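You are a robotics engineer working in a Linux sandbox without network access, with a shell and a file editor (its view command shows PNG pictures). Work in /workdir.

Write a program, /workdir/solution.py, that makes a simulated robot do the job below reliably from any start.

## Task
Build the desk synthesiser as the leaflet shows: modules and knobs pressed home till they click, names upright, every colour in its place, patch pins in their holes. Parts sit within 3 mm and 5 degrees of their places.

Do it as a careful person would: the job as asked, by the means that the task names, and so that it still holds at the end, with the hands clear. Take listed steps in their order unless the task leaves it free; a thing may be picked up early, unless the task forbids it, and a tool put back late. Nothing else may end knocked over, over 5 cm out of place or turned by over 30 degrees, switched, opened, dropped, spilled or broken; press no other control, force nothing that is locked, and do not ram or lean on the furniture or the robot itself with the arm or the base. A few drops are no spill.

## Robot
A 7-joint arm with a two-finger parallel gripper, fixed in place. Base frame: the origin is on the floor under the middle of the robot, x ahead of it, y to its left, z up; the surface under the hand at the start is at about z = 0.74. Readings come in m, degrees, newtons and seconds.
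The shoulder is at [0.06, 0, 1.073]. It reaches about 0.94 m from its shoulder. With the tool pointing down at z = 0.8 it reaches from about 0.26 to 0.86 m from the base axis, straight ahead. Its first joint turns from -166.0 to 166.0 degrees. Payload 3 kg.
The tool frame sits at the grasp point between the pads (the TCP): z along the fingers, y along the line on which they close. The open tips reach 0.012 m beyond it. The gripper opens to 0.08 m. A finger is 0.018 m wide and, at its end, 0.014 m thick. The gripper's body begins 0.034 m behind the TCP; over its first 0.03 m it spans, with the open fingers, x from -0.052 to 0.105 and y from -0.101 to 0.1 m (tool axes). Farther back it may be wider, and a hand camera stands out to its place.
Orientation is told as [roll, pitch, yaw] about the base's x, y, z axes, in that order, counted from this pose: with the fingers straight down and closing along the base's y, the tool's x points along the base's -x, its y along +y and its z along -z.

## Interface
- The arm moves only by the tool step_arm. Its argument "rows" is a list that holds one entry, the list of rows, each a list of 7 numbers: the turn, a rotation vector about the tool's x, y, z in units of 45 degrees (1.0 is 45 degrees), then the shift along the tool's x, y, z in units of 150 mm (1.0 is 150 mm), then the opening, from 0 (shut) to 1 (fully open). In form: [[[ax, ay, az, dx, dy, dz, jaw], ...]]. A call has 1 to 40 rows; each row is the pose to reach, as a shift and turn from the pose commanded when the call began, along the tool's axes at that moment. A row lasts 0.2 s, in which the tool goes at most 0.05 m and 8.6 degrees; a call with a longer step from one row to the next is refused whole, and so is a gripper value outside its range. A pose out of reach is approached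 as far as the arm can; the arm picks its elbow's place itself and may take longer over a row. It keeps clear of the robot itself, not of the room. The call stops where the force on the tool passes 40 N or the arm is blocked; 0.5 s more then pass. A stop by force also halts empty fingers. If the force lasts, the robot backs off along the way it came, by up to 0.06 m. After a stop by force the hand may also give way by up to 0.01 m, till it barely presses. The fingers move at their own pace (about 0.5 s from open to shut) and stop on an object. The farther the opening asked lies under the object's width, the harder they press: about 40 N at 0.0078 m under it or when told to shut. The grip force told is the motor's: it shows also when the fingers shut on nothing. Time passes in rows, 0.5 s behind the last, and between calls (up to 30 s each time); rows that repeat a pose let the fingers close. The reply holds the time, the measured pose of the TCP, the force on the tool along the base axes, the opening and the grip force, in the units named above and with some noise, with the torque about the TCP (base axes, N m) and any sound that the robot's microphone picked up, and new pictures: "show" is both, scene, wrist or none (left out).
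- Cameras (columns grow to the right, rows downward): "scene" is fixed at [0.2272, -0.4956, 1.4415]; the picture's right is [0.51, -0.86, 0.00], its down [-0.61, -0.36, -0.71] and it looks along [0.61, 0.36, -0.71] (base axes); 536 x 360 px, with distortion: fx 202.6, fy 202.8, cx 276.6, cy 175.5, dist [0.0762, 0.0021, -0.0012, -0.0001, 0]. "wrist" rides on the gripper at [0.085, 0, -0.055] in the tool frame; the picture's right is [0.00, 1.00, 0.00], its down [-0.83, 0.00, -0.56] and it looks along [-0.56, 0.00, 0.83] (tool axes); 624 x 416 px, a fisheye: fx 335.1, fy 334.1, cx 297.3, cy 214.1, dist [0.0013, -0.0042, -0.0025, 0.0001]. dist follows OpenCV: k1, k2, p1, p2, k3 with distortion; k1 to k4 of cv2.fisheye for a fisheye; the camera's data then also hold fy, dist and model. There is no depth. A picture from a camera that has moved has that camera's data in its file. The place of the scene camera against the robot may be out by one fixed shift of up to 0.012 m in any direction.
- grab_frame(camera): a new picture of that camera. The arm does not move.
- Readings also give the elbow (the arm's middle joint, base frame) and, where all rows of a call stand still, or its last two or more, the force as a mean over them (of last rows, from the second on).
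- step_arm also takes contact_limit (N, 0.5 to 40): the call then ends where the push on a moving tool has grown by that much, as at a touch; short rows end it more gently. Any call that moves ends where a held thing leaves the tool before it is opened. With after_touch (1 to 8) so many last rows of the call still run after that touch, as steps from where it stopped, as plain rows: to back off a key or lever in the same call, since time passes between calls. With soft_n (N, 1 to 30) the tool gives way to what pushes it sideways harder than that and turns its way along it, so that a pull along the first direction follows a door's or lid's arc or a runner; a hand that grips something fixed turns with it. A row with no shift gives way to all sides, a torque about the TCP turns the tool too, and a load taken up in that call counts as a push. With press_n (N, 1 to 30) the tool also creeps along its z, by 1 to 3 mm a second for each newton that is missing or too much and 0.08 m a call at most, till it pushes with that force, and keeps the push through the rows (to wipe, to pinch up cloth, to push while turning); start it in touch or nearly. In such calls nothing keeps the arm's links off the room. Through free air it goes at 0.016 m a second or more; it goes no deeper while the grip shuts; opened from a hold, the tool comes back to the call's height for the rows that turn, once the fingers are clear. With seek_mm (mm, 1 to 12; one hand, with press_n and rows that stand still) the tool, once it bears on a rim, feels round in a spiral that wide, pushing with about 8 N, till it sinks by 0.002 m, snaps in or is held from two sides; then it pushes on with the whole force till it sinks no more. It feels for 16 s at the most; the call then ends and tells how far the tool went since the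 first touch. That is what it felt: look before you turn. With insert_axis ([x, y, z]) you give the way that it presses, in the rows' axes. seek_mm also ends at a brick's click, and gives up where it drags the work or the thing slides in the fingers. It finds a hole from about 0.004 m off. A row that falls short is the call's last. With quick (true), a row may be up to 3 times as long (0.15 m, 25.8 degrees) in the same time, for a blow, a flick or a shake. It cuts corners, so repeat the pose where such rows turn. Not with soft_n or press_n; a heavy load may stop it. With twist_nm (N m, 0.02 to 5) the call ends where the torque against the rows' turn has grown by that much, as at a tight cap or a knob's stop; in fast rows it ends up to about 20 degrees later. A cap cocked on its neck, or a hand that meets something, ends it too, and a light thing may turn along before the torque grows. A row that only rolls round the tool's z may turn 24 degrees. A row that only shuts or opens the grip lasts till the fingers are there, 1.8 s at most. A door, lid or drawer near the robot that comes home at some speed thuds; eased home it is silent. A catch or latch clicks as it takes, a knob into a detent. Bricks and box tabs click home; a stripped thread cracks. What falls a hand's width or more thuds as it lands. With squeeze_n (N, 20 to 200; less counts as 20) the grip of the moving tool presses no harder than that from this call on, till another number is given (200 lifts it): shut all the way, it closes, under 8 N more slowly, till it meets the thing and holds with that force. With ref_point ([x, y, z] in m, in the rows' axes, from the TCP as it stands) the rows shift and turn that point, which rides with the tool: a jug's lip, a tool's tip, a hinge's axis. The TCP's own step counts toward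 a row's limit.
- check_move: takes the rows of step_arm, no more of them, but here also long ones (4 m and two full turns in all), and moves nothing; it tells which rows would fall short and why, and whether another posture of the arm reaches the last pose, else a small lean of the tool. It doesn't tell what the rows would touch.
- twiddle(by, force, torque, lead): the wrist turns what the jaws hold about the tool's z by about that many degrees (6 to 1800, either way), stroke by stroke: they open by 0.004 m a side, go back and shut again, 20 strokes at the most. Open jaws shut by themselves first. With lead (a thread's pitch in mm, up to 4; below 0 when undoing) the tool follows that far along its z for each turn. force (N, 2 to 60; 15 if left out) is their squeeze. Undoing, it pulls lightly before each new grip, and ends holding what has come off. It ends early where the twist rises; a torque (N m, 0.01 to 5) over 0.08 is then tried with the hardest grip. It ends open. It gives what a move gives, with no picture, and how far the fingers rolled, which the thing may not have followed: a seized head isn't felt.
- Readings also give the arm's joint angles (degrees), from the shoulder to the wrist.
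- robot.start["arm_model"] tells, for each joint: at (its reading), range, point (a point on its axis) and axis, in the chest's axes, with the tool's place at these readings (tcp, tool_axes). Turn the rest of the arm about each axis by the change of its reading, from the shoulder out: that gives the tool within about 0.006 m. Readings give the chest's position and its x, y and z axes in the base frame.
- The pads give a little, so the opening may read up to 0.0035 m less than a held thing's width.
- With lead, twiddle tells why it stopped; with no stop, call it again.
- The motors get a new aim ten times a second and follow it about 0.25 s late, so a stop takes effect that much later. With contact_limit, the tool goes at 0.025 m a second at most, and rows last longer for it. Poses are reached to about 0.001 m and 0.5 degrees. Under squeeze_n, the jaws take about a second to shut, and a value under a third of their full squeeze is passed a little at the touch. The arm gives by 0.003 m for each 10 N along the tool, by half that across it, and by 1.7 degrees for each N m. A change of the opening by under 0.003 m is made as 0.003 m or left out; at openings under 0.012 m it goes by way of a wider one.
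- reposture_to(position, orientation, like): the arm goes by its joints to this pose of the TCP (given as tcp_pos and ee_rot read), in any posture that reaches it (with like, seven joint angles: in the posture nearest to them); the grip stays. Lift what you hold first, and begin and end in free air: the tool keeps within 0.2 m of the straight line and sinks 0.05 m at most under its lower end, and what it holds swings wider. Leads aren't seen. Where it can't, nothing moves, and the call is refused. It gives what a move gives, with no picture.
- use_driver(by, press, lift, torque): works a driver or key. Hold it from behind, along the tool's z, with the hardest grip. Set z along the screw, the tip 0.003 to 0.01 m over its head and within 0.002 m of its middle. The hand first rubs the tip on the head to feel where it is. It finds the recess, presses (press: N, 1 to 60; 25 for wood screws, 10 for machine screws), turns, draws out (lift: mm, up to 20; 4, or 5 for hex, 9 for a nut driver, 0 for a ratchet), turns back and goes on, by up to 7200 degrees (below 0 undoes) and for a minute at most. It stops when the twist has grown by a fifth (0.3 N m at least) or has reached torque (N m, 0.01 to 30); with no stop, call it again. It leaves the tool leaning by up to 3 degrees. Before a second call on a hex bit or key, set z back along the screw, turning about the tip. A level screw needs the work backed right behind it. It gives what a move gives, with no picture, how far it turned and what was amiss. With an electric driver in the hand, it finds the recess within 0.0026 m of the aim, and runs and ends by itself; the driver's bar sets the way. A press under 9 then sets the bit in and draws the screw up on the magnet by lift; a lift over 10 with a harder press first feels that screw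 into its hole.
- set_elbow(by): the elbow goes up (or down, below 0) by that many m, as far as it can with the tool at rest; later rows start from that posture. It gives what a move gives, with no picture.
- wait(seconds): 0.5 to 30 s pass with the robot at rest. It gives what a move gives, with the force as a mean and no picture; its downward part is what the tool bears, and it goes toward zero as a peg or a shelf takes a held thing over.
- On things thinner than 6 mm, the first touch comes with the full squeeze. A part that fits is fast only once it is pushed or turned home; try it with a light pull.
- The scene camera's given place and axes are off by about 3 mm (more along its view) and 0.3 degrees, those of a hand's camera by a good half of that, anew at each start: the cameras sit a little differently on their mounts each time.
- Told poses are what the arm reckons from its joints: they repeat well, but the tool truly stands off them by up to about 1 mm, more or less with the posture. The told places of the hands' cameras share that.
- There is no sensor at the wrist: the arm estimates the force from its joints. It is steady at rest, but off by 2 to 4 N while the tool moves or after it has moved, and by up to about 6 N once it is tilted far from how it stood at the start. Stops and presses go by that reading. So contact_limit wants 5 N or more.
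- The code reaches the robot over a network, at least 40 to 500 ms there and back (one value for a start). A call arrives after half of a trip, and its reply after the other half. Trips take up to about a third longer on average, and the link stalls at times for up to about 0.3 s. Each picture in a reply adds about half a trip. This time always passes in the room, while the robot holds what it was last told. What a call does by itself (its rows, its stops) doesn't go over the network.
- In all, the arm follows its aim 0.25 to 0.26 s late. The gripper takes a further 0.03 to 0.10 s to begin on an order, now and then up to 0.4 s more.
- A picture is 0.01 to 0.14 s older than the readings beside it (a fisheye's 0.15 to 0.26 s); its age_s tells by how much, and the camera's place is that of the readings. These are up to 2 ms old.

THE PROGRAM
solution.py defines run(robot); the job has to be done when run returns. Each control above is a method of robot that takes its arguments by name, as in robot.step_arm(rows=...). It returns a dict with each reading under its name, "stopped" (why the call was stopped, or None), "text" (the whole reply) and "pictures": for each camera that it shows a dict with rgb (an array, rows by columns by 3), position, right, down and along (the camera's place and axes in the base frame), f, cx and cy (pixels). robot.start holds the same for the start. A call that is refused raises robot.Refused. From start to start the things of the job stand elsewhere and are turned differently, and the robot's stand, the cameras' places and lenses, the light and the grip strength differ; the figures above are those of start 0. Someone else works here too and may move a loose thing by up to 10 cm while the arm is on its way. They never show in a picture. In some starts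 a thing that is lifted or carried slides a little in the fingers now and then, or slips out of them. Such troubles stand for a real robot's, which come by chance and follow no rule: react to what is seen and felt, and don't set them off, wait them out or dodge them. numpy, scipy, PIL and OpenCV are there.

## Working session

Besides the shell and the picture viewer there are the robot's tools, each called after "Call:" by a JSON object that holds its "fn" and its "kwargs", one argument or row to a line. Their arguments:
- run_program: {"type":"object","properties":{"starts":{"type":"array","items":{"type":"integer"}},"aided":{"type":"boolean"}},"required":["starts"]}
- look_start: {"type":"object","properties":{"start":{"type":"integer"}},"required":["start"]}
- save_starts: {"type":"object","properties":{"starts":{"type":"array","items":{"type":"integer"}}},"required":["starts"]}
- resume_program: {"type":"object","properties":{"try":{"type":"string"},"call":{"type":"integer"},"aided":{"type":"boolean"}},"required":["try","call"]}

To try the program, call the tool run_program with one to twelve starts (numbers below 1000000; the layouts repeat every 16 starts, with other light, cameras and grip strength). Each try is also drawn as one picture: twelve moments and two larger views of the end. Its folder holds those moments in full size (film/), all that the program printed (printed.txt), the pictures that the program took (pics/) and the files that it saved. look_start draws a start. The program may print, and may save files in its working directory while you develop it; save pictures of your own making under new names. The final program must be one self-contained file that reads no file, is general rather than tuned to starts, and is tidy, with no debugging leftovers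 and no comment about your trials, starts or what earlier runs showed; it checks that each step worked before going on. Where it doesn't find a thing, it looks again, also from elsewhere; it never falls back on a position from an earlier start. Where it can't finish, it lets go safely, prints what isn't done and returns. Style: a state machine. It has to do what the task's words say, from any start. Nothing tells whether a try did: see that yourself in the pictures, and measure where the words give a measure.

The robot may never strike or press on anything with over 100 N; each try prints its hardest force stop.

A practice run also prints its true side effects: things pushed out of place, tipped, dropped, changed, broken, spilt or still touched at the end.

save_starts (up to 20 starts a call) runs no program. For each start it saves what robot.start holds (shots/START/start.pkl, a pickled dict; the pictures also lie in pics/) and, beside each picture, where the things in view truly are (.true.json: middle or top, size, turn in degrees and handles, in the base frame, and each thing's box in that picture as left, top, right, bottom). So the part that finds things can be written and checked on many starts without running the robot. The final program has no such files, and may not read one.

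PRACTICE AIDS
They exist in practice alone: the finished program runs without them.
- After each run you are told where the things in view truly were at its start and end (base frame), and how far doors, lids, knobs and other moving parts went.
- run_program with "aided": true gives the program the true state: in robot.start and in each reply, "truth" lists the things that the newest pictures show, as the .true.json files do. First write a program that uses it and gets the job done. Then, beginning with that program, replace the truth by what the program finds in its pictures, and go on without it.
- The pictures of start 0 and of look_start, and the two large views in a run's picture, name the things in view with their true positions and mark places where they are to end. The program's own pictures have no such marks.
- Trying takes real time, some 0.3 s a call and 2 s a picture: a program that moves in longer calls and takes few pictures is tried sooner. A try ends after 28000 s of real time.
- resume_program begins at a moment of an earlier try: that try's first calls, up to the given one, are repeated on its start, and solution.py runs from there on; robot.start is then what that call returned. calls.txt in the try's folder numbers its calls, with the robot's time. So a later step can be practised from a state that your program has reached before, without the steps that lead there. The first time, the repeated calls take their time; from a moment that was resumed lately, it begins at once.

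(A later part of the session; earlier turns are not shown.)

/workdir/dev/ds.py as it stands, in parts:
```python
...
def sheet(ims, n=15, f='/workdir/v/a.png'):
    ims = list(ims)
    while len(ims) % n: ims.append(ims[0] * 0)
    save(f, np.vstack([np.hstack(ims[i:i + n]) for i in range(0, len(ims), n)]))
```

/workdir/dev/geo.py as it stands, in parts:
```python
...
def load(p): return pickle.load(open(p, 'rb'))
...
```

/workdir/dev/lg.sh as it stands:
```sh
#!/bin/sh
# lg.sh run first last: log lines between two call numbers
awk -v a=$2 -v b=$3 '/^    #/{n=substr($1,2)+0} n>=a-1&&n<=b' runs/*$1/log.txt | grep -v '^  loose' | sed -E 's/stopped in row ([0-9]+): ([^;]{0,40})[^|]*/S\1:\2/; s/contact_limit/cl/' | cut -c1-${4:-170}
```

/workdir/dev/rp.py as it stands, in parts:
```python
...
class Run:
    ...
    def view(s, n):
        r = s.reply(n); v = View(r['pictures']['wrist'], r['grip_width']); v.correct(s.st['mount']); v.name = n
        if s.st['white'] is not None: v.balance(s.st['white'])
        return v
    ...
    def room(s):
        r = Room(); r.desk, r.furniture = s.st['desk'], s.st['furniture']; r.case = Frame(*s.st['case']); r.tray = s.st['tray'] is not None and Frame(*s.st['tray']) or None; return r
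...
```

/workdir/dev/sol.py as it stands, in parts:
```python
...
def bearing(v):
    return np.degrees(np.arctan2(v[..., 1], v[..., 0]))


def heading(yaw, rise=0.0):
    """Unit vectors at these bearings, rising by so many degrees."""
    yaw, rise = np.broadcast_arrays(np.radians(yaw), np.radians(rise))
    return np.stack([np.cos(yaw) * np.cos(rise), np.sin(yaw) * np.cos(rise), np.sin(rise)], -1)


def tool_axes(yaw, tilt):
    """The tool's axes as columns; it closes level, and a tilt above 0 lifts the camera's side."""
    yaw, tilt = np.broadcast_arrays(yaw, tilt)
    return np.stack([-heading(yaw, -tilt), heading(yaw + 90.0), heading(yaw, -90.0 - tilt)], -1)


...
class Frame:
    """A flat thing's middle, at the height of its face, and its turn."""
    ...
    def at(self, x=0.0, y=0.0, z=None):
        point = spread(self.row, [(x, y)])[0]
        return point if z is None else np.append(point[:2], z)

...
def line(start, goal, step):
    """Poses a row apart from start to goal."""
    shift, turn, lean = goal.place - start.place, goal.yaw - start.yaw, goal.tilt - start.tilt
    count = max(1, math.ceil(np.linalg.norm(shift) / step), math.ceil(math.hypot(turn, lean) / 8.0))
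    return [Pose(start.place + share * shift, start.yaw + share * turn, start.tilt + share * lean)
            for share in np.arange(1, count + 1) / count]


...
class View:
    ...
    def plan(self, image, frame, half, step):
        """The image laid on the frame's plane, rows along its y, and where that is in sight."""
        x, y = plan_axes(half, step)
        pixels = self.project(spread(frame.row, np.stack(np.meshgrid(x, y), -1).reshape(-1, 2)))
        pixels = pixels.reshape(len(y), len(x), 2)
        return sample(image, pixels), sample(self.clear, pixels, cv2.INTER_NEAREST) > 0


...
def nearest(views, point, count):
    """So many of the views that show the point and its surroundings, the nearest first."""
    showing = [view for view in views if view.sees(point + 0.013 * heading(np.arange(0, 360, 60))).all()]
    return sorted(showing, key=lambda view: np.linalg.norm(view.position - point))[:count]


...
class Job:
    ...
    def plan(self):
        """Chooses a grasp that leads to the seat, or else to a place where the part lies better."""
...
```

View /workdir/v/a.png

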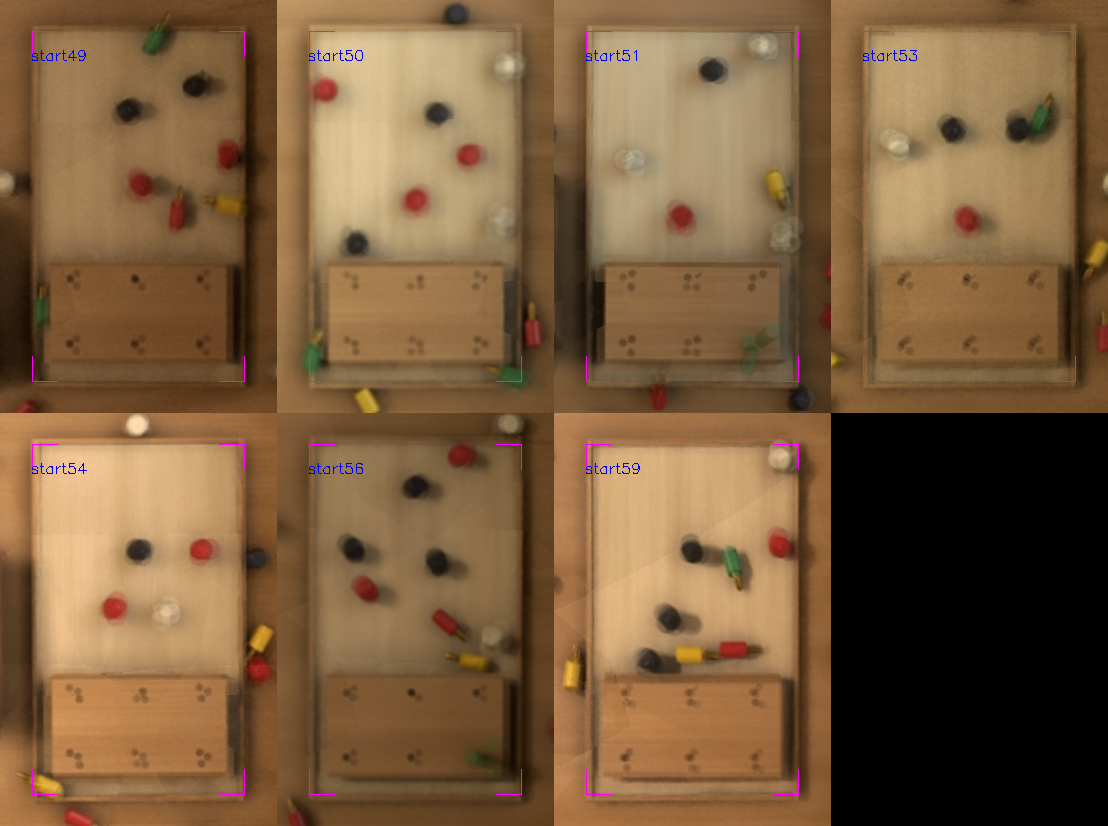

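```bash
cd /workdir/dev && cat > a.py <<'E'
from rp import *
rows=[]
for name in 'start49 start50 start53 start54 start56 start59'.split():
    R=Run(name); r=R.room()
    L=open(R.d+'log.txt').read().split('\n'); i=L.index('find_parts [None try None]'); ns=[]
    for l in L[i+1:]:
        if not l.startswith('    #'): break
        if 'PIC' in l: ns.append(int(l.split()[0][1:]))
    V=[R.view(n) for n in ns]; ims=[]
    for x in(-1,1):
      for y in(-1,1):
        c=Frame(*r.tray.at(x*.085,y*.14),r.tray.yaw); v=nearest(V,c.at(),1)[0]
        p,s=v.plan(v.rgb,c,(0.016,0.016),0.0002); p=np.clip((p-p.mean())*3+128,0,255).astype(np.uint8).copy()
        for k in (0,): cv2.line(p,(80,75),(80,85),(255,0,255)); cv2.line(p,(75,80),(85,80),(255,0,255))
        ims.append(p)
    rows+=ims
sheet(rows,8)
E
python3 a.py; grep -h -A12 'board' ../shots/1/pics/*wrist.true.json | tr -d ' \n' | cut -c1-600
```

```text
(no output)
```

View /workdir/v/a.png

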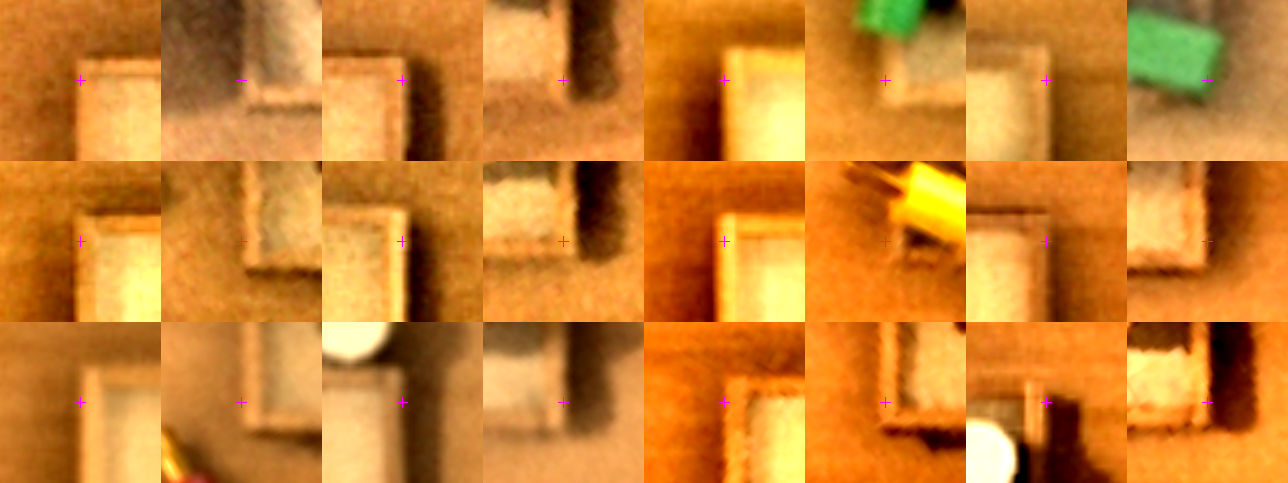

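```bash
cd /workdir && awk '/^insert \[(osc|filter|envelope module|upper knob of the filter|lower knob of the filter)/{f=1} /^check/{f=0} f' runs/017_start56/log.txt | sed -E 's/stopped in row ([0-9]+): ([^;]{0,30})[^|]*/S\1:\2/; s/contact_limit/cl/' | cut -c1-150; grep -n 'heard' runs/017_start56/log.txt | grep -v 'press_n=28' | cut -c1-170
```

```text
insert [oscillator module try 1]
    #33 step n13  t174 [0.51, 0.5423, 0.8308] F[-0.2, 0.0, -0.4] w0.0086  
    #34 step n7 cl=8.0 t176 [0.5111, 0.5428, 0.8224] F[2.0, -2.0, 1.5] w0.0086 S4:the force on the tool changed 
    #35 step n3 press_n=10.0 seek_mm=5 t180 [0.5121, 0.543, 0.8009] F[0.8, -1.8, 1.5] w0.0086 S3:it sank and bears again, or is| stopped in row 3: it 
    #36 step n6 press_n=28.0 t182 [0.5123, 0.5429, 0.7995] F[-9.6, -9.8, 25.9] w0.0086  heard: snap
    #37 step n1  t183 [0.5123, 0.5429, 0.7995] F[-7.5, -7.3, 18.8] w0.0086  
    #38 step n2  t185 [0.5123, 0.5429, 0.7995] F[-0.6, -0.8, 1.0] w0.0157  
    #39 step n3  t187 [0.5122, 0.5428, 0.8247] F[-0.9, -0.6, 1.0] w0.0157  
  held c[-0.0001  0.      0.0151]
insert [filter module try 1]
    #48 step n12  t207 [0.5016, 0.497, 0.8301] F[0.9, -1.3, 1.2] w0.0086  
    #49 step n7 cl=8.0 t210 [0.501, 0.4984, 0.7989] F[1.5, -0.4, 2.7] w0.0086  
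    #50 step n6 press_n=28.0 t212 [0.5014, 0.4983, 0.7962] F[-7.4, -7.9, 27.6] w0.0086  heard: snap
    #51 step n1  t212 [0.5014, 0.4982, 0.7962] F[-4.4, -4.3, 17.9] w0.0086  
    #52 step n2  t214 [0.5014, 0.4982, 0.7962] F[-0.4, 0.4, 1.8] w0.0157  
    #53 step n3  t216 [0.5005, 0.4977, 0.8218] F[-0.6, -1.5, -1.3] w0.0157  
  held c[0.0004 0.     0.0147]
insert [envelope module try 1]
    #61 step n13  t236 [0.4922, 0.4535, 0.8319] F[-0.6, -0.3, 0.6] w0.0086  
    #62 step n7 cl=8.0 t239 [0.4916, 0.4533, 0.7983] F[0.4, -0.2, 0.2] w0.0086  
    #63 step n6 press_n=28.0 t241 [0.4919, 0.4533, 0.796] F[-5.7, -7.2, 28.2] w0.0086  heard: snap
    #64 step n1  t242 [0.492, 0.4533, 0.796] F[-2.4, -3.6, 17.5] w0.0086  
    #65 step n2  t244 [0.4919, 0.4533, 0.796] F[0.9, 0.0, 2.5] w0.0157  
    #66 step n3  t246 [0.4916, 0.4532, 0.8228] F[-0.3, -1.6, 1.2] w0.0157  
  held c[-0.0006  0.      0.0153]
insert [upper knob of the filter module try 1]
    #128 step n19  t387 [0.535, 0.4886, 0.8202] F[-2.1, -0.8, 0.0] w0.0144  
    #129 step n4 cl=8.0 t389 [0.5357, 0.4881, 0.8126] F[-1.2, 1.5, 0.6] w0.0144 S4:the force on the tool changed 
    #130 step n3 press_n=10.0 seek_mm=5 t395 [0.5352, 0.4877, 0.8046] F[1.6, 1.9, 3.6] w0.0144 S3:it sank and bears again, or is| heard: pop | stopped
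    #131 step n6 press_n=28.0 t397 [0.5355, 0.4885, 0.8027] F[-3.9, -5.8, 27.5] w0.0144  heard: snap
    #132 step n1  t399 [0.5356, 0.4885, 0.8028] F[0.1, -1.2, 19.0] w0.0144  
    #133 step n2  t401 [0.5357, 0.4887, 0.8022] F[0.5, -1.3, 0.9] w0.0224  
    #134 step n3  t402 [0.5351, 0.4869, 0.8293] F[-0.6, 1.0, 0.7] w0.0224  
  held c[-0.0056 -0.      0.0087]
insert [lower knob of the filter module try 1]
    #142 step n17  t424 [0.4648, 0.5042, 0.8175] F[-0.5, -0.1, 2.2] w0.015  
    #143 step n4 cl=8.0 t426 [0.4649, 0.5047, 0.8112] F[-0.9, -0.4, 2.4] w0.015 S3:the force on the tool changed 
    #144 step n3 press_n=10.0 seek_mm=5 t432 [0.468, 0.5046, 0.8017] F[-1.7, -0.7, 3.6] w0.015 S3:it sank and bears again, or is| stopped in row 3: it
    #145 step n6 press_n=28.0 t434 [0.4686, 0.506, 0.8] F[-5.2, -8.4, 28.6] w0.015  heard: snap
    #146 step n1  t435 [0.4686, 0.506, 0.8001] F[-2.5, -4.9, 18.9] w0.015  
    #147 step n2  t437 [0.4689, 0.5061, 0.7995] F[-1.9, -0.2, 0.8] w0.023  
    #148 step n3  t438 [0.4686, 0.5051, 0.8268] F[0.8, 0.4, 0.6] w0.023  
  held c[-0.0007  0.      0.0071]
194:    #103 step n3 press_n=10.0 seek_mm=5 t329 [0.5457, 0.537, 0.7976] F[-0.5, -1.5, 2.3] w0.0144 stopped in row 3: it sank and bears again, or is held from two sides; 
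243:    #130 step n3 press_n=10.0 seek_mm=5 t395 [0.5352, 0.4877, 0.8046] F[1.6, 1.9, 3.6] w0.0144 stopped in row 3: it sank and bears again, or is held from two sides; t
```

```bash
cd /workdir && sed -i 's/s\/contact_limit\/cl\//s\/contact_limit\/cl\/; s\/stops so far[^|]*\/\/; s\/\\| stopped in row.*\/\//' dev/lg.sh && dev/lg.sh start49 111 122 150; echo; dev/lg.sh start51 101 112 150; echo; dev/lg.sh start51 298 307 150; echo; dev/lg.sh start56 275 284 150; echo; dev/lg.sh start59 268 284 150
```

```text
    #110 step n24  t386 [0.662, 0.17, 0.782] F[-0.2, 0.1, 1.0] w0.0258  
    #111 step n5 cl=8.0 t388 [0.6612, 0.1694, 0.7624] F[-0.3, -1.0, 0.2] w0.0258  
    #112 step n3  t390 [0.6611, 0.1693, 0.7622] F[-0.3, -1.1, 0.1] w0.0147  
    #113 step n2  t391 [0.6608, 0.1692, 0.7801] F[1.0, -0.5, 0.4] w0.0147  
insert [lower knob of the oscillator module try 1]
    #114 step n17  t395 [0.3911, 0.5596, 0.8191] F[2.1, -0.1, 0.6] w0.0147  
    #115 step n4 cl=8.0 t397 [0.3912, 0.5595, 0.8111] F[0.1, -1.4, 2.5] w0.0147 S4:the force on the tool changed by as much
    #116 step n3 press_n=10.0 seek_mm=5 t415 [0.3897, 0.5647, 0.8098] F[-4.1, -0.3, 7.9] w0.0147  the tool went since the first touch: [-0.0016, 0.004
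    #117 step n2  t416 [0.3916, 0.5637, 0.8215] F[0.9, -0.8, -0.2] w0.0147  
  held c[-0.0003  0.      0.0077]
set_down [lower knob of the oscillator module try 1]
    #118 step n17  t420 [0.634, 0.1847, 0.7772] F[0.4, 0.1, 0.8] w0.0147  
    #119 step n3 cl=8.0 t422 [0.6332, 0.1835, 0.763] F[0.4, -0.9, 0.6] w0.0147  
    #120 step n2  t424 [0.6333, 0.1833, 0.763] F[-0.1, -0.6, 0.5] w0.0229  
    #121 step n3  t425 [0.633, 0.184, 0.7972] F[0.8, -0.1, 1.9] w0.0229  
    #122 step n30  PIC t432 [0.5156, 0.4543, 0.9414] F[0.1, 0.3, 0.8] w0.08  
inspect [lower knob of the oscillator module try 1]

    #100 step n6  PIC t333 [0.4772, 0.3642, 0.941] F[0.7, 0.4, 2.6] w0.0798  
    #101 repo n0  t335 [0.4772, 0.3648, 0.9401] F[1.5, 0.3, 1.2] w0.0798  
  case [  0.5046   0.3627   0.78   133.6728] mount [ 0.0001  0.0005 -0.0008 -0.0028  0.0044 -0.0004]
choose [output module try 1]
  part red knob [0.6721 0.1374 0.7545] ax[-0. -0. -1.] q0.78 f0
inspect [upper knob of the oscillator module try 0]
    #102 step n9  PIC t338 [0.6643, 0.1953, 0.886] F[0.8, 0.1, 2.2] w0.0798  
    #103 step n4  PIC t339 [0.6345, 0.0912, 0.8855] F[1.4, 0.1, 2.3] w0.0798  
  part red knob [0.6729 0.1378 0.7545] ax[-0. -0. -1.] q0.79 f0
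plan [upper knob of the oscillator module try 1]
  grasp [0.6713 0.1378 0.7631] yaw 0 tilt 8.0 open 0.026 c[-0.0028  0.      0.0083] lean 8 v2.36 -> [0.5774 0.2372 0.7929]
grip [upper knob of the oscillator module try 1]
    #104 step n24  t346 [0.6717, 0.1379, 0.7832] F[-1.5, -1.0, 0.4] w0.0261  
    #105 step n5 cl=8.0 t348 [0.6713, 0.1371, 0.7629] F[-1.6, -0.5, -0.2] w0.0261  
    #106 step n3  t349 [0.6712, 0.1372, 0.7628] F[-1.6, -0.5, -0.3] w0.0148  
    #107 step n2  t350 [0.6712, 0.1371, 0.7812] F[0.1, -1.1, -1.7] w0.0148  
insert [upper knob of the oscillator module try 1]
  held c[-0.0028  0.      0.008 ]
set_down [upper knob of the oscillator module try 1]
    #108 step n9  t354 [0.5711, 0.0845, 0.7755] F[-0.4, -0.8, 0.1] w0.0148  
    #109 step n3 cl=8.0 t355 [0.5718, 0.0838, 0.764] F[-0.1, -1.5, 0.7] w0.0148  
    #110 step n2  t356 [0.5716, 0.0838, 0.7636] F[-0.1, -1.3, 0.8] w0.0229  
    #111 step n3  t358 [0.5714, 0.084, 0.7987] F[-0.6, -1.2, -1.5] w0.0229  
    #112 step n30  PIC t365 [0.4762, 0.3636, 0.9407] F[0.5, -0.7, 2.6] w0.0795  
inspect [upper knob of the oscillator module try 1]

    #297 step n34  PIC t847 [0.4761, 0.3644, 0.9405] F[-1.2, -1.8, 3.4] w0.08  
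    #298 repo n0  t850 [0.4766, 0.3642, 0.941] F[0.1, -1.3, 2.1] w0.08  
  case [  0.505    0.3631   0.78   133.7946] mount [ 0.0001  0.0005 -0.0008 -0.0028  0.0044 -0.0004]
choose [red pin in C2 try 4]
  part yellow pin [0.7476 0.2997 0.746 ] ax[-0.6  0.8  0. ] q0.74 f0
inspect [yellow pin in B3 try 0]
    #299 step n8  PIC t852 [0.7123, 0.3476, 0.8766] F[1.6, -1.3, 4.0] w0.08  
    #300 step n4  PIC t854 [0.7372, 0.2412, 0.8761] F[0.6, -1.4, 3.1] w0.08  
  part yellow pin [0.7478 0.2998 0.746 ] ax[-0.61  0.79  0.  ] q0.74 f0
plan [yellow pin in B3 try 1]
  grasp [0.7488 0.2985 0.7557] yaw 128 tilt -32.0 open 0.022 c[0.0038 0.     0.0091] lean 58 v1.68 -> [0.6794 0.2039 0.771 ]
grip [yellow pin in B3 try 1]
    #301 step n15  t858 [0.7496, 0.298, 0.776] F[-3.2, -2.8, 0.5] w0.022  
    #302 step n5 cl=8.0 t860 [0.748, 0.2992, 0.7558] F[-1.9, -1.7, 1.7] w0.022  
    #303 step n3  t862 [0.7481, 0.2993, 0.7559] F[-1.9, -2.0, 0.8] w0.0107  
    #304 step n2  t863 [0.7479, 0.2989, 0.7736] F[-2.9, -2.3, 1.2] w0.0107  
insert [yellow pin in B3 try 1]
  held c[0.0048 0.     0.0087]
set_down [yellow pin in B3 try 1]
    #305 step n12  t866 [0.6026, 0.1121, 0.7744] F[-2.4, -2.8, 1.3] w0.0107  
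    #306 step n3 cl=8.0 t868 [0.6011, 0.1112, 0.7623] F[-2.8, -2.7, 2.9] w0.0107  
    #307 step n2  t869 [0.6011, 0.1112, 0.7624] F[-2.8, -2.7, 3.0] w0.0186  

    #274 step n3  t755 [0.4249, 0.3036, 0.8327] F[0.5, 2.0, -3.5] w0.0192  
  held c[-0.0006  0.      0.0116]
check [yellow pin in B3 try 2]
    #275 step n24  PIC t761 [0.4964, 0.381, 0.9404] F[-0.2, -3.2, 1.6] w0.08  
  case [  0.4809   0.4045   0.78   258.0838] mount [ 0.0026 -0.0008 -0.0007  0.0041  0.0001  0.0002]
choose [yellow pin in B3 try 2]
  part yellow pin [0.6975 0.3448 0.746 ] ax[0.49 0.87 0.  ] q0.65 f0
inspect [yellow pin in D4 try 0]
    #276 step n9  PIC t764 [0.6528, 0.3067, 0.8766] F[0.4, -0.5, 2.6] w0.08  
    #277 step n4  PIC t765 [0.7568, 0.3402, 0.8771] F[-0.1, -1.8, 3.4] w0.08  
  part yellow pin [0.6972 0.3449 0.746 ] ax[0.48 0.88 0.  ] q0.66 f0
plan [yellow pin in D4 try 1]
  grasp [0.6949 0.3407 0.7574] yaw 61 tilt -32.0 open 0.022 c[0.002  0.     0.0122] lean 58 v1.46 -> [0.4061 0.2629 0.79  ]
grip [yellow pin in D4 try 1]
    #278 step n22  t771 [0.6948, 0.3397, 0.7775] F[-0.9, -1.4, 2.6] w0.0221  
    #279 step n5 cl=8.0 t773 [0.6952, 0.3408, 0.7574] F[-1.1, -0.2, 1.1] w0.0221  
    #280 step n3  t775 [0.6953, 0.3406, 0.7577] F[0.5, -1.0, 2.3] w0.0102  
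    #281 step n2  t776 [0.6945, 0.341, 0.775] F[-0.8, -0.8, 1.3] w0.0102  
insert [yellow pin in D4 try 1]
  held c[0.0022 0.     0.0124]
set_down [yellow pin in D4 try 1]
    #282 step n19  t781 [0.6152, 0.1178, 0.7762] F[0.1, -1.2, 3.5] w0.0102  
    #283 step n3 cl=8.0 t782 [0.6143, 0.1191, 0.7646] F[0.8, -2.8, 4.4] w0.0102  
    #284 step n2  t783 [0.6148, 0.1186, 0.7648] F[-0.2, -2.1, 4.3] w0.0192  

    #267 step n2  t780 [0.576, 0.4295, 0.8013] F[0.4, 1.5, -2.8] w0.023  
    #268 step n3  t782 [0.5754, 0.4303, 0.8265] F[0.3, -2.5, -1.4] w0.023  
  held c[0.0058 0.     0.0086]
check [upper knob of the output module try 3]
    #269 step n24  PIC t787 [0.5739, 0.4048, 0.9415] F[-1.6, 0.1, -1.8] w0.0799  
  case [ 0.5755  0.3764  0.78   50.9371] mount [ 0.0003 -0.0003  0.0007 -0.0051 -0.0007  0.0041]
choose [upper knob of the output module try 3]
  part red pin [0.8524 0.1201 0.752 ] ax[ 0.67 -0.74 -0.  ] q0.79 f0
inspect [red pin in A1 try 0]
    #270 step n11  PIC t791 [0.869, 0.1778, 0.8819] F[-0.1, -0.2, -1.7] w0.0799  
    #271 step n4  PIC t793 [0.7994, 0.0915, 0.8825] F[2.0, -0.7, -1.1] w0.0799  
  part red pin [0.8522 0.121  0.7485] ax[ 0.69 -0.72 -0.  ] q0.75 f0
plan [red pin in A1 try 1]
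roll [red pin in A1 try 1]
    #272 step n7  t797 [0.8591, 0.1195, 0.7809] F[-1.3, 0.7, -1.8] w0.0  
    #273 step n7 cl=6.0 t799 [0.8592, 0.1205, 0.7718] F[-0.4, -1.4, -0.4] w0.0 S7:the force on the tool changed by as much
    #274 step n11  t802 [0.8363, 0.0977, 0.7724] F[1.3, 1.1, -1.8] w0.0  
    #275 step n3  t804 [0.8362, 0.0981, 0.8018] F[-1.6, -1.8, -2.0] w0.0  
inspect [red pin in A1 try 1]
    #276 step n4  PIC t806 [0.8647, 0.1642, 0.879] F[0.9, 0.2, -0.7] w0.0799  
    #277 step n4  PIC t808 [0.7838, 0.089, 0.8782] F[0.2, 0.1, -2.0] w0.0799  
  part red pin [0.8435 0.1121 0.752 ] ax[ 0.68 -0.73 -0.  ] q0.80 f0
plan [red pin in A1 try 2]
  grasp [0.8424 0.1133 0.7616] yaw -47 tilt -32.0 open 0.022 c[ 0.0038 -0.      0.009 ] lean 58 v1.93 -> [0.6139 0.4585 0.79  ]
grip [red pin in A1 try 2]
    #278 step n27  t815 [0.8432, 0.1131, 0.7825] F[-0.5, 0.1, -2.6] w0.0223  
    #279 step n5 cl=8.0 t817 [0.842, 0.1136, 0.7612] F[-0.8, 0.9, -2.7] w0.0223  
    #280 step n3  t819 [0.842, 0.1137, 0.7612] F[-0.9, 0.3, -2.6] w0.0108  
    #281 step n2  t820 [0.8424, 0.1134, 0.7792] F[-1.8, -0.7, -2.2] w0.0108  
insert [red pin in A1 try 2]
  held c[ 0.003 -0.     0.009]
set_down [red pin in A1 try 2]
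    #282 step n9  t823 [0.7115, 0.0861, 0.7739] F[-0.1, -0.1, -1.8] w0.0108  
    #283 step n3 cl=8.0 t824 [0.7124, 0.0874, 0.7618] F[-0.1, 0.1, -2.1] w0.0108  
    #284 step n2  t826 [0.7124, 0.0874, 0.7619] F[0.0, 0.2, -2.3] w0.0187  
```

```bash
cd /workdir/dev && cat > ins.py <<'E'
from rp import *
import re
def axes_of(r): return Rotation.from_euler('xyz', r['ee_rot'], degrees=True).as_matrix() @ tool_axes(0.0, 0.0)
def insertions(d):
    calls=pickle.load(open(d+'/calls.pkl','rb')); L=open(d+'/log.txt').read().split('\n'); out=[]
    for i,l in enumerate(L):
        if not l.startswith('insert'): continue
        ns=[]
        for m in L[i+1:]:
            if not m.startswith('    #'): break
            ns.append(int(m.split()[0][1:]))
        f=[n for n in ns if 'contact_limit' in calls[n][1]]
        if not f: continue
        n=f[0]; p=calls[n-1][2]; A=axes_of(p); goal=np.array(p['tcp_pos'])+A@np.array(calls[n][1]['rows'][0][-1][3:6])*.15
        kind='knob' if 'knob' in l else 'pin' if 'pin' in l else 'module'
        seek=[k for k in ns if 'seek_mm' in calls[k][1]]; last=[k for k in ns if 'press_n' in calls[k][1]]
        yaw=bearing(A[:,1])-90; H=np.array([heading(yaw),heading(yaw+90)])
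        txt=' '.join(calls[k][2]['text'] for k in ns if not isinstance(calls[k][2],str))
        e1=np.array(calls[n][2]['tcp_pos'])-goal; e2=np.array(calls[(last or f)[-1]][2]['tcp_pos'])-goal
        out.append(dict(kind=kind,n=n,seek=bool(seek),e1=e1*1000,e2=e2*1000,H=H,pop='pop' in txt,snap='snap' in txt,tilt=calls[n][2]['ee_rot'][1],yaw=yaw,tilt2=calls[(last or f)[-1]][2]['ee_rot'][:2],stop='40 N' in ''.join(calls[k][2]['stopped'] or '' for k in ns)))
    return out
if __name__=='__main__':
    kind=sys.argv[2]
    for d in sorted(glob.glob(f'/workdir/runs/{sys.argv[1]}*')):
        if not os.path.exists(d+'/calls.pkl'): continue
        I=[i for i in insertions(d) if i['kind']==kind]
        print(d[-8:],' '.join(f"{'S' if i['seek'] else 'd'}{'!POP' if i['pop'] else ''}{'' if i['snap'] or kind=='pin' else '!no'}({i['e2'][0]:.1f},{i['e2'][1]:.1f}|{(i['H']@(i['e2']-i['e1']))[0]:.1f},{(i['H']@(i['e2']-i['e1']))[1]:.1f})" for i in I))
E
python3 ins.py 017 knob; python3 ins.py 017 module;  python3 ins.py 017 pin; grep -c 'heard: pop' ../runs/017*/log.txt; grep -h -o 'heard: [a-z ,]*' ../runs/017*/log.txt | sort | uniq -c
```

```text
_start49 S(-0.2,2.1|-0.4,-2.3) S!no(-1.5,5.0|-1.5,5.2) S(0.8,1.7|1.6,1.6) S(-1.4,0.2|1.1,-0.1) d(-0.3,0.5|-0.2,-0.0) S(-0.0,1.3|0.4,0.6) d(0.9,-0.1|-0.2,-0.3) d(-0.1,1.4|0.2,0.5) d(0.6,0.4|0.3,0.3) d(1.3,0.2|-0.7,0.3)
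_start50 d(0.9,0.2|1.0,0.4) d(1.7,0.1|0.8,0.3) d(0.5,-0.2|-0.7,-0.0) S(0.5,-1.4|0.4,-1.3) d(0.7,-0.3|0.8,0.2) S(0.6,-0.6|0.7,-0.9) d(1.2,-1.3|0.9,-0.2) S(0.2,-1.2|-0.2,-1.5) S(-1.5,-0.8|-2.3,-1.4)
_start51 S(0.3,-2.2|-1.8,0.8) S(1.5,-0.9|1.5,-1.8) S(0.2,0.2|0.2,0.4) d(1.5,0.4|1.1,0.3) S(0.8,2.1|1.2,1.4) S(0.6,0.6|-0.1,-0.4) S(-0.0,2.2|0.6,2.0) S(-0.1,2.7|0.6,2.4) S(-1.3,2.3|-0.9,-2.8)
_start53 S(0.3,-2.3|-2.1,0.7) S(0.2,-1.4|-0.8,-1.0) S(-0.8,-1.8|-0.6,-2.1) d(0.1,-0.4|0.0,0.4) S(1.5,-1.0|1.3,-1.1) S(-0.8,-0.6|-1.3,-0.1) S(0.6,-4.1|-4.2,0.4) S(-0.3,0.2|-0.6,-0.5) d(2.1,0.2|1.1,-0.2)
_start54 S(-0.3,0.0|-0.5,1.2) d(0.4,1.3|0.9,0.5) S(-0.5,1.3|1.1,0.9) d(-0.0,0.2|0.1,-0.1) S(-1.2,-0.3|-1.5,-0.5) S(-0.4,-1.2|-1.4,-0.7) S(-0.4,0.1|-0.6,0.5) d(0.4,-0.4|0.0,-0.2) S(2.6,-1.4|2.0,-1.9)
_start56 S!POP(1.6,1.1|1.6,1.2) d(0.5,1.6|-0.2,0.4) S!POP(-0.6,0.2|0.4,-0.1) S(1.7,1.0|3.8,1.1) S(1.0,0.1|0.2,-0.5) d(-0.2,0.4|-0.1,0.3) S(-0.9,-0.5|0.1,-2.0) d(0.3,-0.4|-0.3,-0.1) S(0.9,-1.9|1.5,-2.3)
_start59 S(0.6,-1.5|0.1,1.6) S(2.0,-1.2|-1.1,0.7) S(1.9,-0.7|-1.1,1.3) S(2.9,-0.8|3.3,-0.8) S(1.1,-1.3|1.0,-2.3) d(1.2,0.2|0.1,0.3) S(0.5,-0.7|-1.0,0.6) d(2.1,0.7|1.3,0.6) S(-0.9,0.2|-1.2,0.9)
_start49 d(0.2,0.7|-0.1,0.4) S(-2.7,0.4|-2.7,1.2) d(-0.3,0.7|0.4,0.1) S(-0.8,0.5|-0.2,0.5) d(0.0,0.0|0.4,-0.3)
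_start50 d(1.0,-0.4|0.4,-0.3) d(0.8,-0.3|0.6,0.2) S(0.2,-0.6|0.0,-1.2) d(-0.4,-0.9|-0.1,0.7) S(1.0,-2.1|1.8,-1.5)
_start51 d(0.5,0.1|0.1,-0.4) d(0.4,0.6|0.5,-0.2) S(-0.6,1.3|-1.1,0.6) S(-0.7,2.1|-0.3,-0.8) d(-0.9,1.4|0.4,-0.4)
_start53 S(0.1,-1.3|0.2,1.5) S(0.6,-1.8|-0.8,1.0) S(0.3,-0.6|0.1,0.7) S(-0.5,0.7|0.8,-0.1) d(1.1,-0.2|-0.3,-0.1)
_start54 d(-0.8,0.5|-0.4,0.4) d(-0.2,-0.2|-0.1,0.2) S(-0.4,-0.1|-0.7,0.8) S(0.0,-0.0|0.4,-0.1) d(0.3,-0.6|-0.4,-0.4)
_start56 S(2.2,0.4|1.2,0.3) d(-0.1,0.6|0.4,-0.0) d(0.6,0.4|0.3,0.1) d(-0.6,0.0|-0.2,0.2) S(-0.0,-1.3|-0.9,-1.6)
_start59 S(0.3,-1.6|-0.7,0.9) S(0.3,-1.8|0.8,-1.4) S(-0.2,-1.0|-0.4,0.7) S(2.5,-0.8|2.4,1.2) d(1.0,0.5|-0.1,-0.5)
_start49 d(0.6,0.3|0.0,0.0) d(0.2,0.2|0.0,0.0) d(0.1,0.2|0.0,0.0) S(0.7,2.7|1.6,-2.2) d(-0.0,0.0|0.0,0.0) d(0.4,-0.2|0.0,0.0)
_start50 S(-1.6,0.7|1.0,1.1) d(0.4,-0.1|0.0,0.0) d(-0.2,-0.2|0.0,0.0) d(0.0,-0.2|0.0,0.0) S(0.0,-1.1|0.1,2.3) S(-0.4,-0.5|-0.4,0.9)
_start51 d(-0.0,0.5|0.0,0.0) d(-0.1,0.5|0.0,0.0) d(-0.4,0.3|0.0,0.0) d(0.1,0.4|0.0,0.0) S(-0.2,1.4|0.7,-1.8) d(0.2,0.2|0.0,0.0)
_start53 d(0.2,0.1|0.0,0.0) d(0.7,-0.6|0.0,0.0) d(-0.1,0.2|0.0,0.0) d(0.0,-0.2|0.0,0.0) S(-0.5,-1.2|-1.3,2.0) d(-0.1,-0.4|0.0,0.0)
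_start54 d(-0.2,0.2|0.0,0.0) d(-0.5,0.4|0.0,0.0) d(-0.1,-0.7|0.0,0.0) d(-0.2,-0.7|0.0,0.0) d(-0.2,-0.1|0.0,0.0) S(-0.6,0.8|-0.8,0.7)
_start56 d(0.1,0.3|0.0,0.0) S(-0.7,1.1|1.5,-0.4) S(-2.4,0.5|3.5,-0.2) d(-0.7,-0.2|0.0,0.0) S(-2.1,-2.4|-3.3,1.1) d(-0.4,0.8|0.0,0.0)
_start59 d(-0.3,-0.7|0.0,0.0) S(-0.4,2.2|2.7,1.8) d(0.7,-0.1|0.0,0.0) d(0.9,-0.2|0.0,0.0) d(0.0,-0.3|0.0,0.0) S(1.2,4.2|3.9,-1.0)
../runs/017_start49/log.txt:0
../runs/017_start50/log.txt:0
../runs/017_start51/log.txt:0
../runs/017_start53/log.txt:0
../runs/017_start54/log.txt:0
../runs/017_start56/log.txt:2
../runs/017_start59/log.txt:0
      2 heard: pop 
     69 heard: snap
     28 heard: snap 
      1 heard: snap, snap
```

```bash
cd /workdir && dev/lg.sh start54 29 66 130 | grep -v -E 'repo|^  tray|^choose'; echo; dev/lg.sh start59 32 84 130 | grep -v -E 'repo|^  tray|^choose|PIC'
```

```text
    #28 step n12  t145 [0.2637, 0.6071, 0.8072] F[-0.4, -3.3, 0.6] w0.0194  
    #29 step n5 cl=8.0 t147 [0.2647, 0.6065, 0.7876] F[0.5, -1.8, 2.6] w0.0194  
    #30 step n3  t149 [0.2647, 0.6066, 0.7878] F[0.3, -1.6, 2.8] w0.0088  
    #31 step n2  t151 [0.2649, 0.6065, 0.8052] F[0.6, -0.5, -1.0] w0.0088  
insert [oscillator module try 1]
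    #32 step n11  t152 [0.2767, 0.5788, 0.8469] F[2.2, -1.9, 0.8] w0.0 S3:the held thing left the tool
  !! Slipped()
after_slip [oscillator module try 1]
    #33 step n4  t154 [0.2761, 0.5784, 0.8865] F[1.9, -2.5, 0.3] w0.0  
    #34 step n8  t157 [0.2762, 0.5785, 0.8864] F[1.7, -2.5, 0.4] w0.0  
    #35 step n5  PIC t159 [0.3369, 0.5425, 0.9212] F[1.2, -1.3, 0.4] w0.0799  
    #36 step n5  PIC t162 [0.2407, 0.6389, 0.9198] F[1.2, -0.8, -1.1] w0.0799  
  part silver module [0.264  0.6096 0.773 ] ax[0.7  0.71 0.  ] q0.79 f0
inspect [oscillator module try 1]
    #37 step n4  PIC t165 [0.3189, 0.5865, 0.9028] F[0.8, -1.5, 0.5] w0.0799  
    #38 step n4  PIC t167 [0.2422, 0.6653, 0.9043] F[2.0, -0.8, 0.7] w0.0799  
  part silver module [0.2623 0.6099 0.7717] ax[0.7  0.71 0.  ] q0.80 f0
plan [oscillator module try 2]
  grasp [0.2623 0.6099 0.7867] yaw 45 tilt 0.0 open 0.019 c[0.    0.    0.015] lean 90 v2.57 -> [0.3444 0.4091 0.782 ]
grip [oscillator module try 2]
    #39 step n7  t170 [0.2622, 0.61, 0.8066] F[-0.7, -2.6, 0.9] w0.0191  
    #40 step n4 cl=8.0 t172 [0.2622, 0.6102, 0.7866] F[1.3, -2.2, 1.8] w0.0191  
    #41 step n3  t174 [0.2621, 0.6101, 0.7866] F[1.0, -2.5, 1.8] w0.0088  
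    #42 step n2  t175 [0.2633, 0.6102, 0.8045] F[0.3, -3.5, -1.7] w0.0088  
insert [oscillator module try 2]
    #43 step n11  t178 [0.3433, 0.4087, 0.8318] F[1.6, -0.8, 0.7] w0.0088  
    #44 step n7 cl=8.0 t181 [0.3442, 0.4096, 0.7987] F[0.0, -1.9, -0.9] w0.0088  
    #45 step n6 press_n=28.0 t183 [0.3436, 0.4096, 0.7949] F[-6.6, -8.6, 25.6] w0.0088  heard: snap
    #46 step n1  t184 [0.3436, 0.4097, 0.7949] F[-4.8, -5.9, 16.4] w0.0088  
    #47 step n2  t187 [0.3436, 0.4096, 0.7949] F[1.1, -2.2, 1.0] w0.0156  
    #48 step n3  t189 [0.3436, 0.409, 0.8231] F[0.7, -1.7, -1.1] w0.0156  
  held c[0.0001 0.     0.0149]
check [oscillator module try 2]
    #49 step n7  PIC t192 [0.4724, 0.3086, 0.9413] F[-0.7, -1.8, 2.1] w0.0799  
  case [  0.4434   0.3091   0.78   314.4108] mount [ 0.0024 -0.0015 -0.0013 -0.0048 -0.0032  0.0008]
  part silver module [0.2623 0.6099 0.7717] ax[0.7  0.71 0.  ] q0.80 f0
search_again [filter module try 0]
    #50 step n7  PIC t195 [0.3602, 0.4791, 0.9195] F[-0.9, -2.1, 0.3] w0.0799  
    #51 step n5  PIC t197 [0.2292, 0.5139, 0.92] F[0.9, 0.1, 1.1] w0.0799  
  part blue module [0.2114 0.447  0.7711] ax[0.71 0.71 0.  ] q0.81 f0
inspect [filter module try 0]
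    #52 step n3  PIC t199 [0.2708, 0.4554, 0.9017] F[-0.2, -0.3, 0.4] w0.0799  
    #53 step n4  PIC t201 [0.1634, 0.484, 0.9016] F[-0.3, -1.0, 0.6] w0.0799  
  part blue module [0.2108 0.4475 0.7713] ax[0.71 0.7  0.  ] q0.84 f0
plan [filter module try 1]
  grasp [0.2108 0.4475 0.7863] yaw 225 tilt 0.0 open 0.019 c[0.    0.    0.015] lean -90 v2.57 -> [0.3766 0.3773 0.782 ]
grip [filter module try 1]
    #54 step n22  t207 [0.2115, 0.4478, 0.8061] F[1.4, -1.6, 2.2] w0.0189  
    #55 step n4 cl=8.0 t209 [0.2107, 0.4477, 0.7872] F[-0.4, -1.7, 1.2] w0.0189  
    #56 step n3  t211 [0.2108, 0.4478, 0.787] F[-0.1, -0.8, 3.6] w0.0088  
    #57 step n2  t214 [0.2102, 0.4479, 0.8048] F[2.4, -0.9, -0.5] w0.0088  
insert [filter module try 1]
    #58 step n10  t216 [0.3043, 0.407, 0.8545] F[0.2, -0.3, 0.1] w0.0 S5:the held thing left the tool
  !! Slipped()
after_slip [filter module try 1]
    #59 step n4  t217 [0.3045, 0.4068, 0.8945] F[1.2, -2.6, 0.7] w0.0  
    #60 step n8  t220 [0.3046, 0.407, 0.8945] F[1.3, -2.7, 0.7] w0.0  
    #61 step n10  PIC t223 [0.3057, 0.4764, 0.9204] F[0.6, -2.4, 1.6] w0.0801  
    #63 step n5  PIC t228 [0.2692, 0.3471, 0.9198] F[1.1, -0.4, 1.4] w0.0801  
  part blue module [0.2108 0.4475 0.7713] ax[0.71 0.7  0.  ] q0.84 f0
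search_again [filter module try 1]
    #64 step n5  PIC t230 [0.3242, 0.4955, 0.9213] F[1.1, -0.2, 0.7] w0.0801  
    #65 step n5  PIC t232 [0.2559, 0.3777, 0.9201] F[-0.2, -1.3, 1.0] w0.0801  
    #66 step n7  PIC t235 [0.223, 0.6081, 0.9206] F[2.9, -1.1, 0.5] w0.0801  

    #31 step n5 cl=8.0 t152 [0.449, 0.6408, 0.7877] F[1.5, -2.0, 0.4] w0.0187  
    #32 step n3  t154 [0.4491, 0.6409, 0.7875] F[1.6, -1.4, 0.7] w0.0086  
    #33 step n2  t155 [0.4487, 0.6407, 0.8053] F[0.0, -2.1, -2.1] w0.0086  
insert [oscillator module try 1]
    #34 step n17  t157 [0.4529, 0.6041, 0.8689] F[-0.1, -2.4, -0.3] w0.0 S5:the held thing left the tool
  !! Slipped()
after_slip [oscillator module try 1]
    #35 step n4  t159 [0.4528, 0.6033, 0.9084] F[0.9, -1.9, -0.7] w0.0  
    #36 step n8  t162 [0.4527, 0.6034, 0.9084] F[0.8, -1.9, -0.3] w0.0  
  part silver module [0.4492 0.6416 0.7721] ax[0.59 0.81 0.  ] q0.77 f0
inspect [oscillator module try 1]
  part silver module [0.4492 0.6417 0.7711] ax[0.59 0.81 0.  ] q0.75 f0
plan [oscillator module try 2]
  grasp [0.4492 0.6417 0.7861] yaw 54 tilt 0.0 open 0.019 c[0.    0.    0.015] lean 90 v2.57 -> [0.4868 0.2674 0.782 ]
grip [oscillator module try 2]
    #41 step n20  t178 [0.4495, 0.6417, 0.8059] F[0.7, -0.9, 0.4] w0.0191  
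    #42 step n4 cl=8.0 t180 [0.4495, 0.6423, 0.7864] F[-0.2, 0.3, 0.3] w0.0191  
    #43 step n3  t182 [0.4495, 0.641, 0.7868] F[-0.4, -2.8, 0.9] w0.0086  
    #44 step n2  t184 [0.4494, 0.6418, 0.8046] F[1.6, -2.2, -2.9] w0.0086  
insert [oscillator module try 2]
    #45 step n17  t188 [0.4876, 0.2667, 0.8307] F[-0.3, -1.2, -2.5] w0.0086  
    #46 step n7 cl=8.0 t190 [0.4874, 0.2666, 0.8175] F[1.6, -0.7, -3.1] w0.0086 S5:the force on the tool changed by as much
    #47 step n3 press_n=10.0 seek_mm=5 t198 [0.4874, 0.2652, 0.7963] F[1.5, -1.8, -0.8] w0.0086 S3:it sank and bears again, or is 
    #48 step n6 press_n=28.0 t201 [0.4874, 0.2655, 0.7951] F[-7.8, -5.8, 27.4] w0.0086  heard: snap
    #49 step n1  t202 [0.4874, 0.2655, 0.7951] F[-4.2, -3.2, 15.5] w0.0086  
    #50 step n2  t204 [0.4874, 0.2655, 0.7951] F[1.2, -1.6, -2.7] w0.0158  
    #51 step n3  t206 [0.4874, 0.2646, 0.8226] F[0.3, -1.9, -2.2] w0.0158  
  held c[-0.0004  0.      0.0157]
check [oscillator module try 2]
  case [ 0.5762  0.3776  0.78   51.3256] mount [ 0.0003 -0.0003  0.0007 -0.0051 -0.0007  0.0041]
  part blue module [0.4255 0.4761 0.7796] ax[0.58 0.81 0.  ] q0.71 f0
inspect [filter module try 0]
  part blue module [0.422  0.4755 0.773 ] ax[0.58 0.81 0.  ] q0.84 f0
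plan [filter module try 1]
  grasp [0.422  0.4755 0.788 ] yaw 234 tilt 0.0 open 0.019 c[0.    0.    0.015] lean -90 v2.57 -> [0.5166 0.303  0.782 ]
grip [filter module try 1]
    #55 step n16  t217 [0.4218, 0.4759, 0.8079] F[2.1, -0.8, -1.8] w0.0191  
    #56 step n4 cl=8.0 t219 [0.4225, 0.4754, 0.7881] F[0.2, -1.1, -1.7] w0.0191  
    #57 step n3  t221 [0.4225, 0.4753, 0.7881] F[0.2, -0.8, -1.6] w0.0086  
    #58 step n2  t222 [0.4219, 0.4757, 0.8061] F[2.1, -0.8, -4.0] w0.0086  
insert [filter module try 1]
    #59 step n39  t231 [0.5168, 0.303, 0.8308] F[1.1, -0.1, -3.1] w0.0086  
    #60 step n7 cl=8.0 t233 [0.517, 0.3029, 0.8198] F[1.5, -2.5, -3.1] w0.0086 S4:the force on the tool changed by as much
    #61 step n3 press_n=10.0 seek_mm=5 t237 [0.5166, 0.3012, 0.7973] F[0.2, -1.6, 1.8] w0.0086 S3:it sank and bears again, or is h
    #62 step n6 press_n=28.0 t239 [0.5168, 0.3013, 0.7962] F[-8.4, -9.7, 27.7] w0.0086  heard: snap
    #63 step n1  t240 [0.5168, 0.3013, 0.7962] F[-4.8, -7.0, 15.5] w0.0086  
    #64 step n2  t242 [0.5168, 0.3012, 0.7962] F[1.1, -3.0, -0.8] w0.0158  
    #65 step n3  t244 [0.5164, 0.3016, 0.824] F[-0.8, -0.7, -1.4] w0.0158  
  held c[-0.0001  0.      0.0151]
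check [filter module try 1]
  case [ 0.5767  0.3768  0.78   50.931 ] mount [ 0.0003 -0.0003  0.0007 -0.0051 -0.0007  0.0041]
  part blue module [0.422  0.4755 0.773 ] ax[0.58 0.81 0.  ] q0.84 f0
search_again [envelope module try 0]
  part orange module [0.3868 0.6838 0.7729] ax[0.58 0.81 0.  ] q0.83 f0
inspect [envelope module try 0]
  part orange module [0.387  0.6851 0.7712] ax[0.59 0.81 0.  ] q0.70 f0
plan [envelope module try 1]
  grasp [0.387  0.6851 0.7862] yaw 54 tilt 0.0 open 0.019 c[0.    0.    0.015] lean 90 v2.57 -> [0.5452 0.3379 0.782 ]
grip [envelope module try 1]
    #73 step n21  t269 [0.3875, 0.6851, 0.8066] F[-0.3, -2.1, 0.1] w0.0187  
    #74 step n5 cl=8.0 t271 [0.3869, 0.6857, 0.7867] F[1.0, -0.3, 1.3] w0.0187  
    #75 step n3  t273 [0.3867, 0.6856, 0.787] F[0.4, -0.4, 0.4] w0.0086  
    #76 step n2  t274 [0.3871, 0.6847, 0.8035] F[0.7, -0.2, -2.3] w0.0086  
insert [envelope module try 1]
    #77 step n15  t276 [0.4421, 0.5641, 0.8291] F[0.6, -0.9, -2.1] w0.0 S5:the held thing left the tool
  !! Slipped()
after_slip [envelope module try 1]
    #78 step n4  t278 [0.4419, 0.5639, 0.8694] F[1.9, -0.6, -2.3] w0.0  
    #79 step n8  t281 [0.4419, 0.5639, 0.8692] F[1.8, -0.5, -2.2] w0.0  
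  part orange module [0.387  0.6851 0.7712] ax[0.59 0.81 0.  ] q0.70 f0
search_again [envelope module try 1]
```

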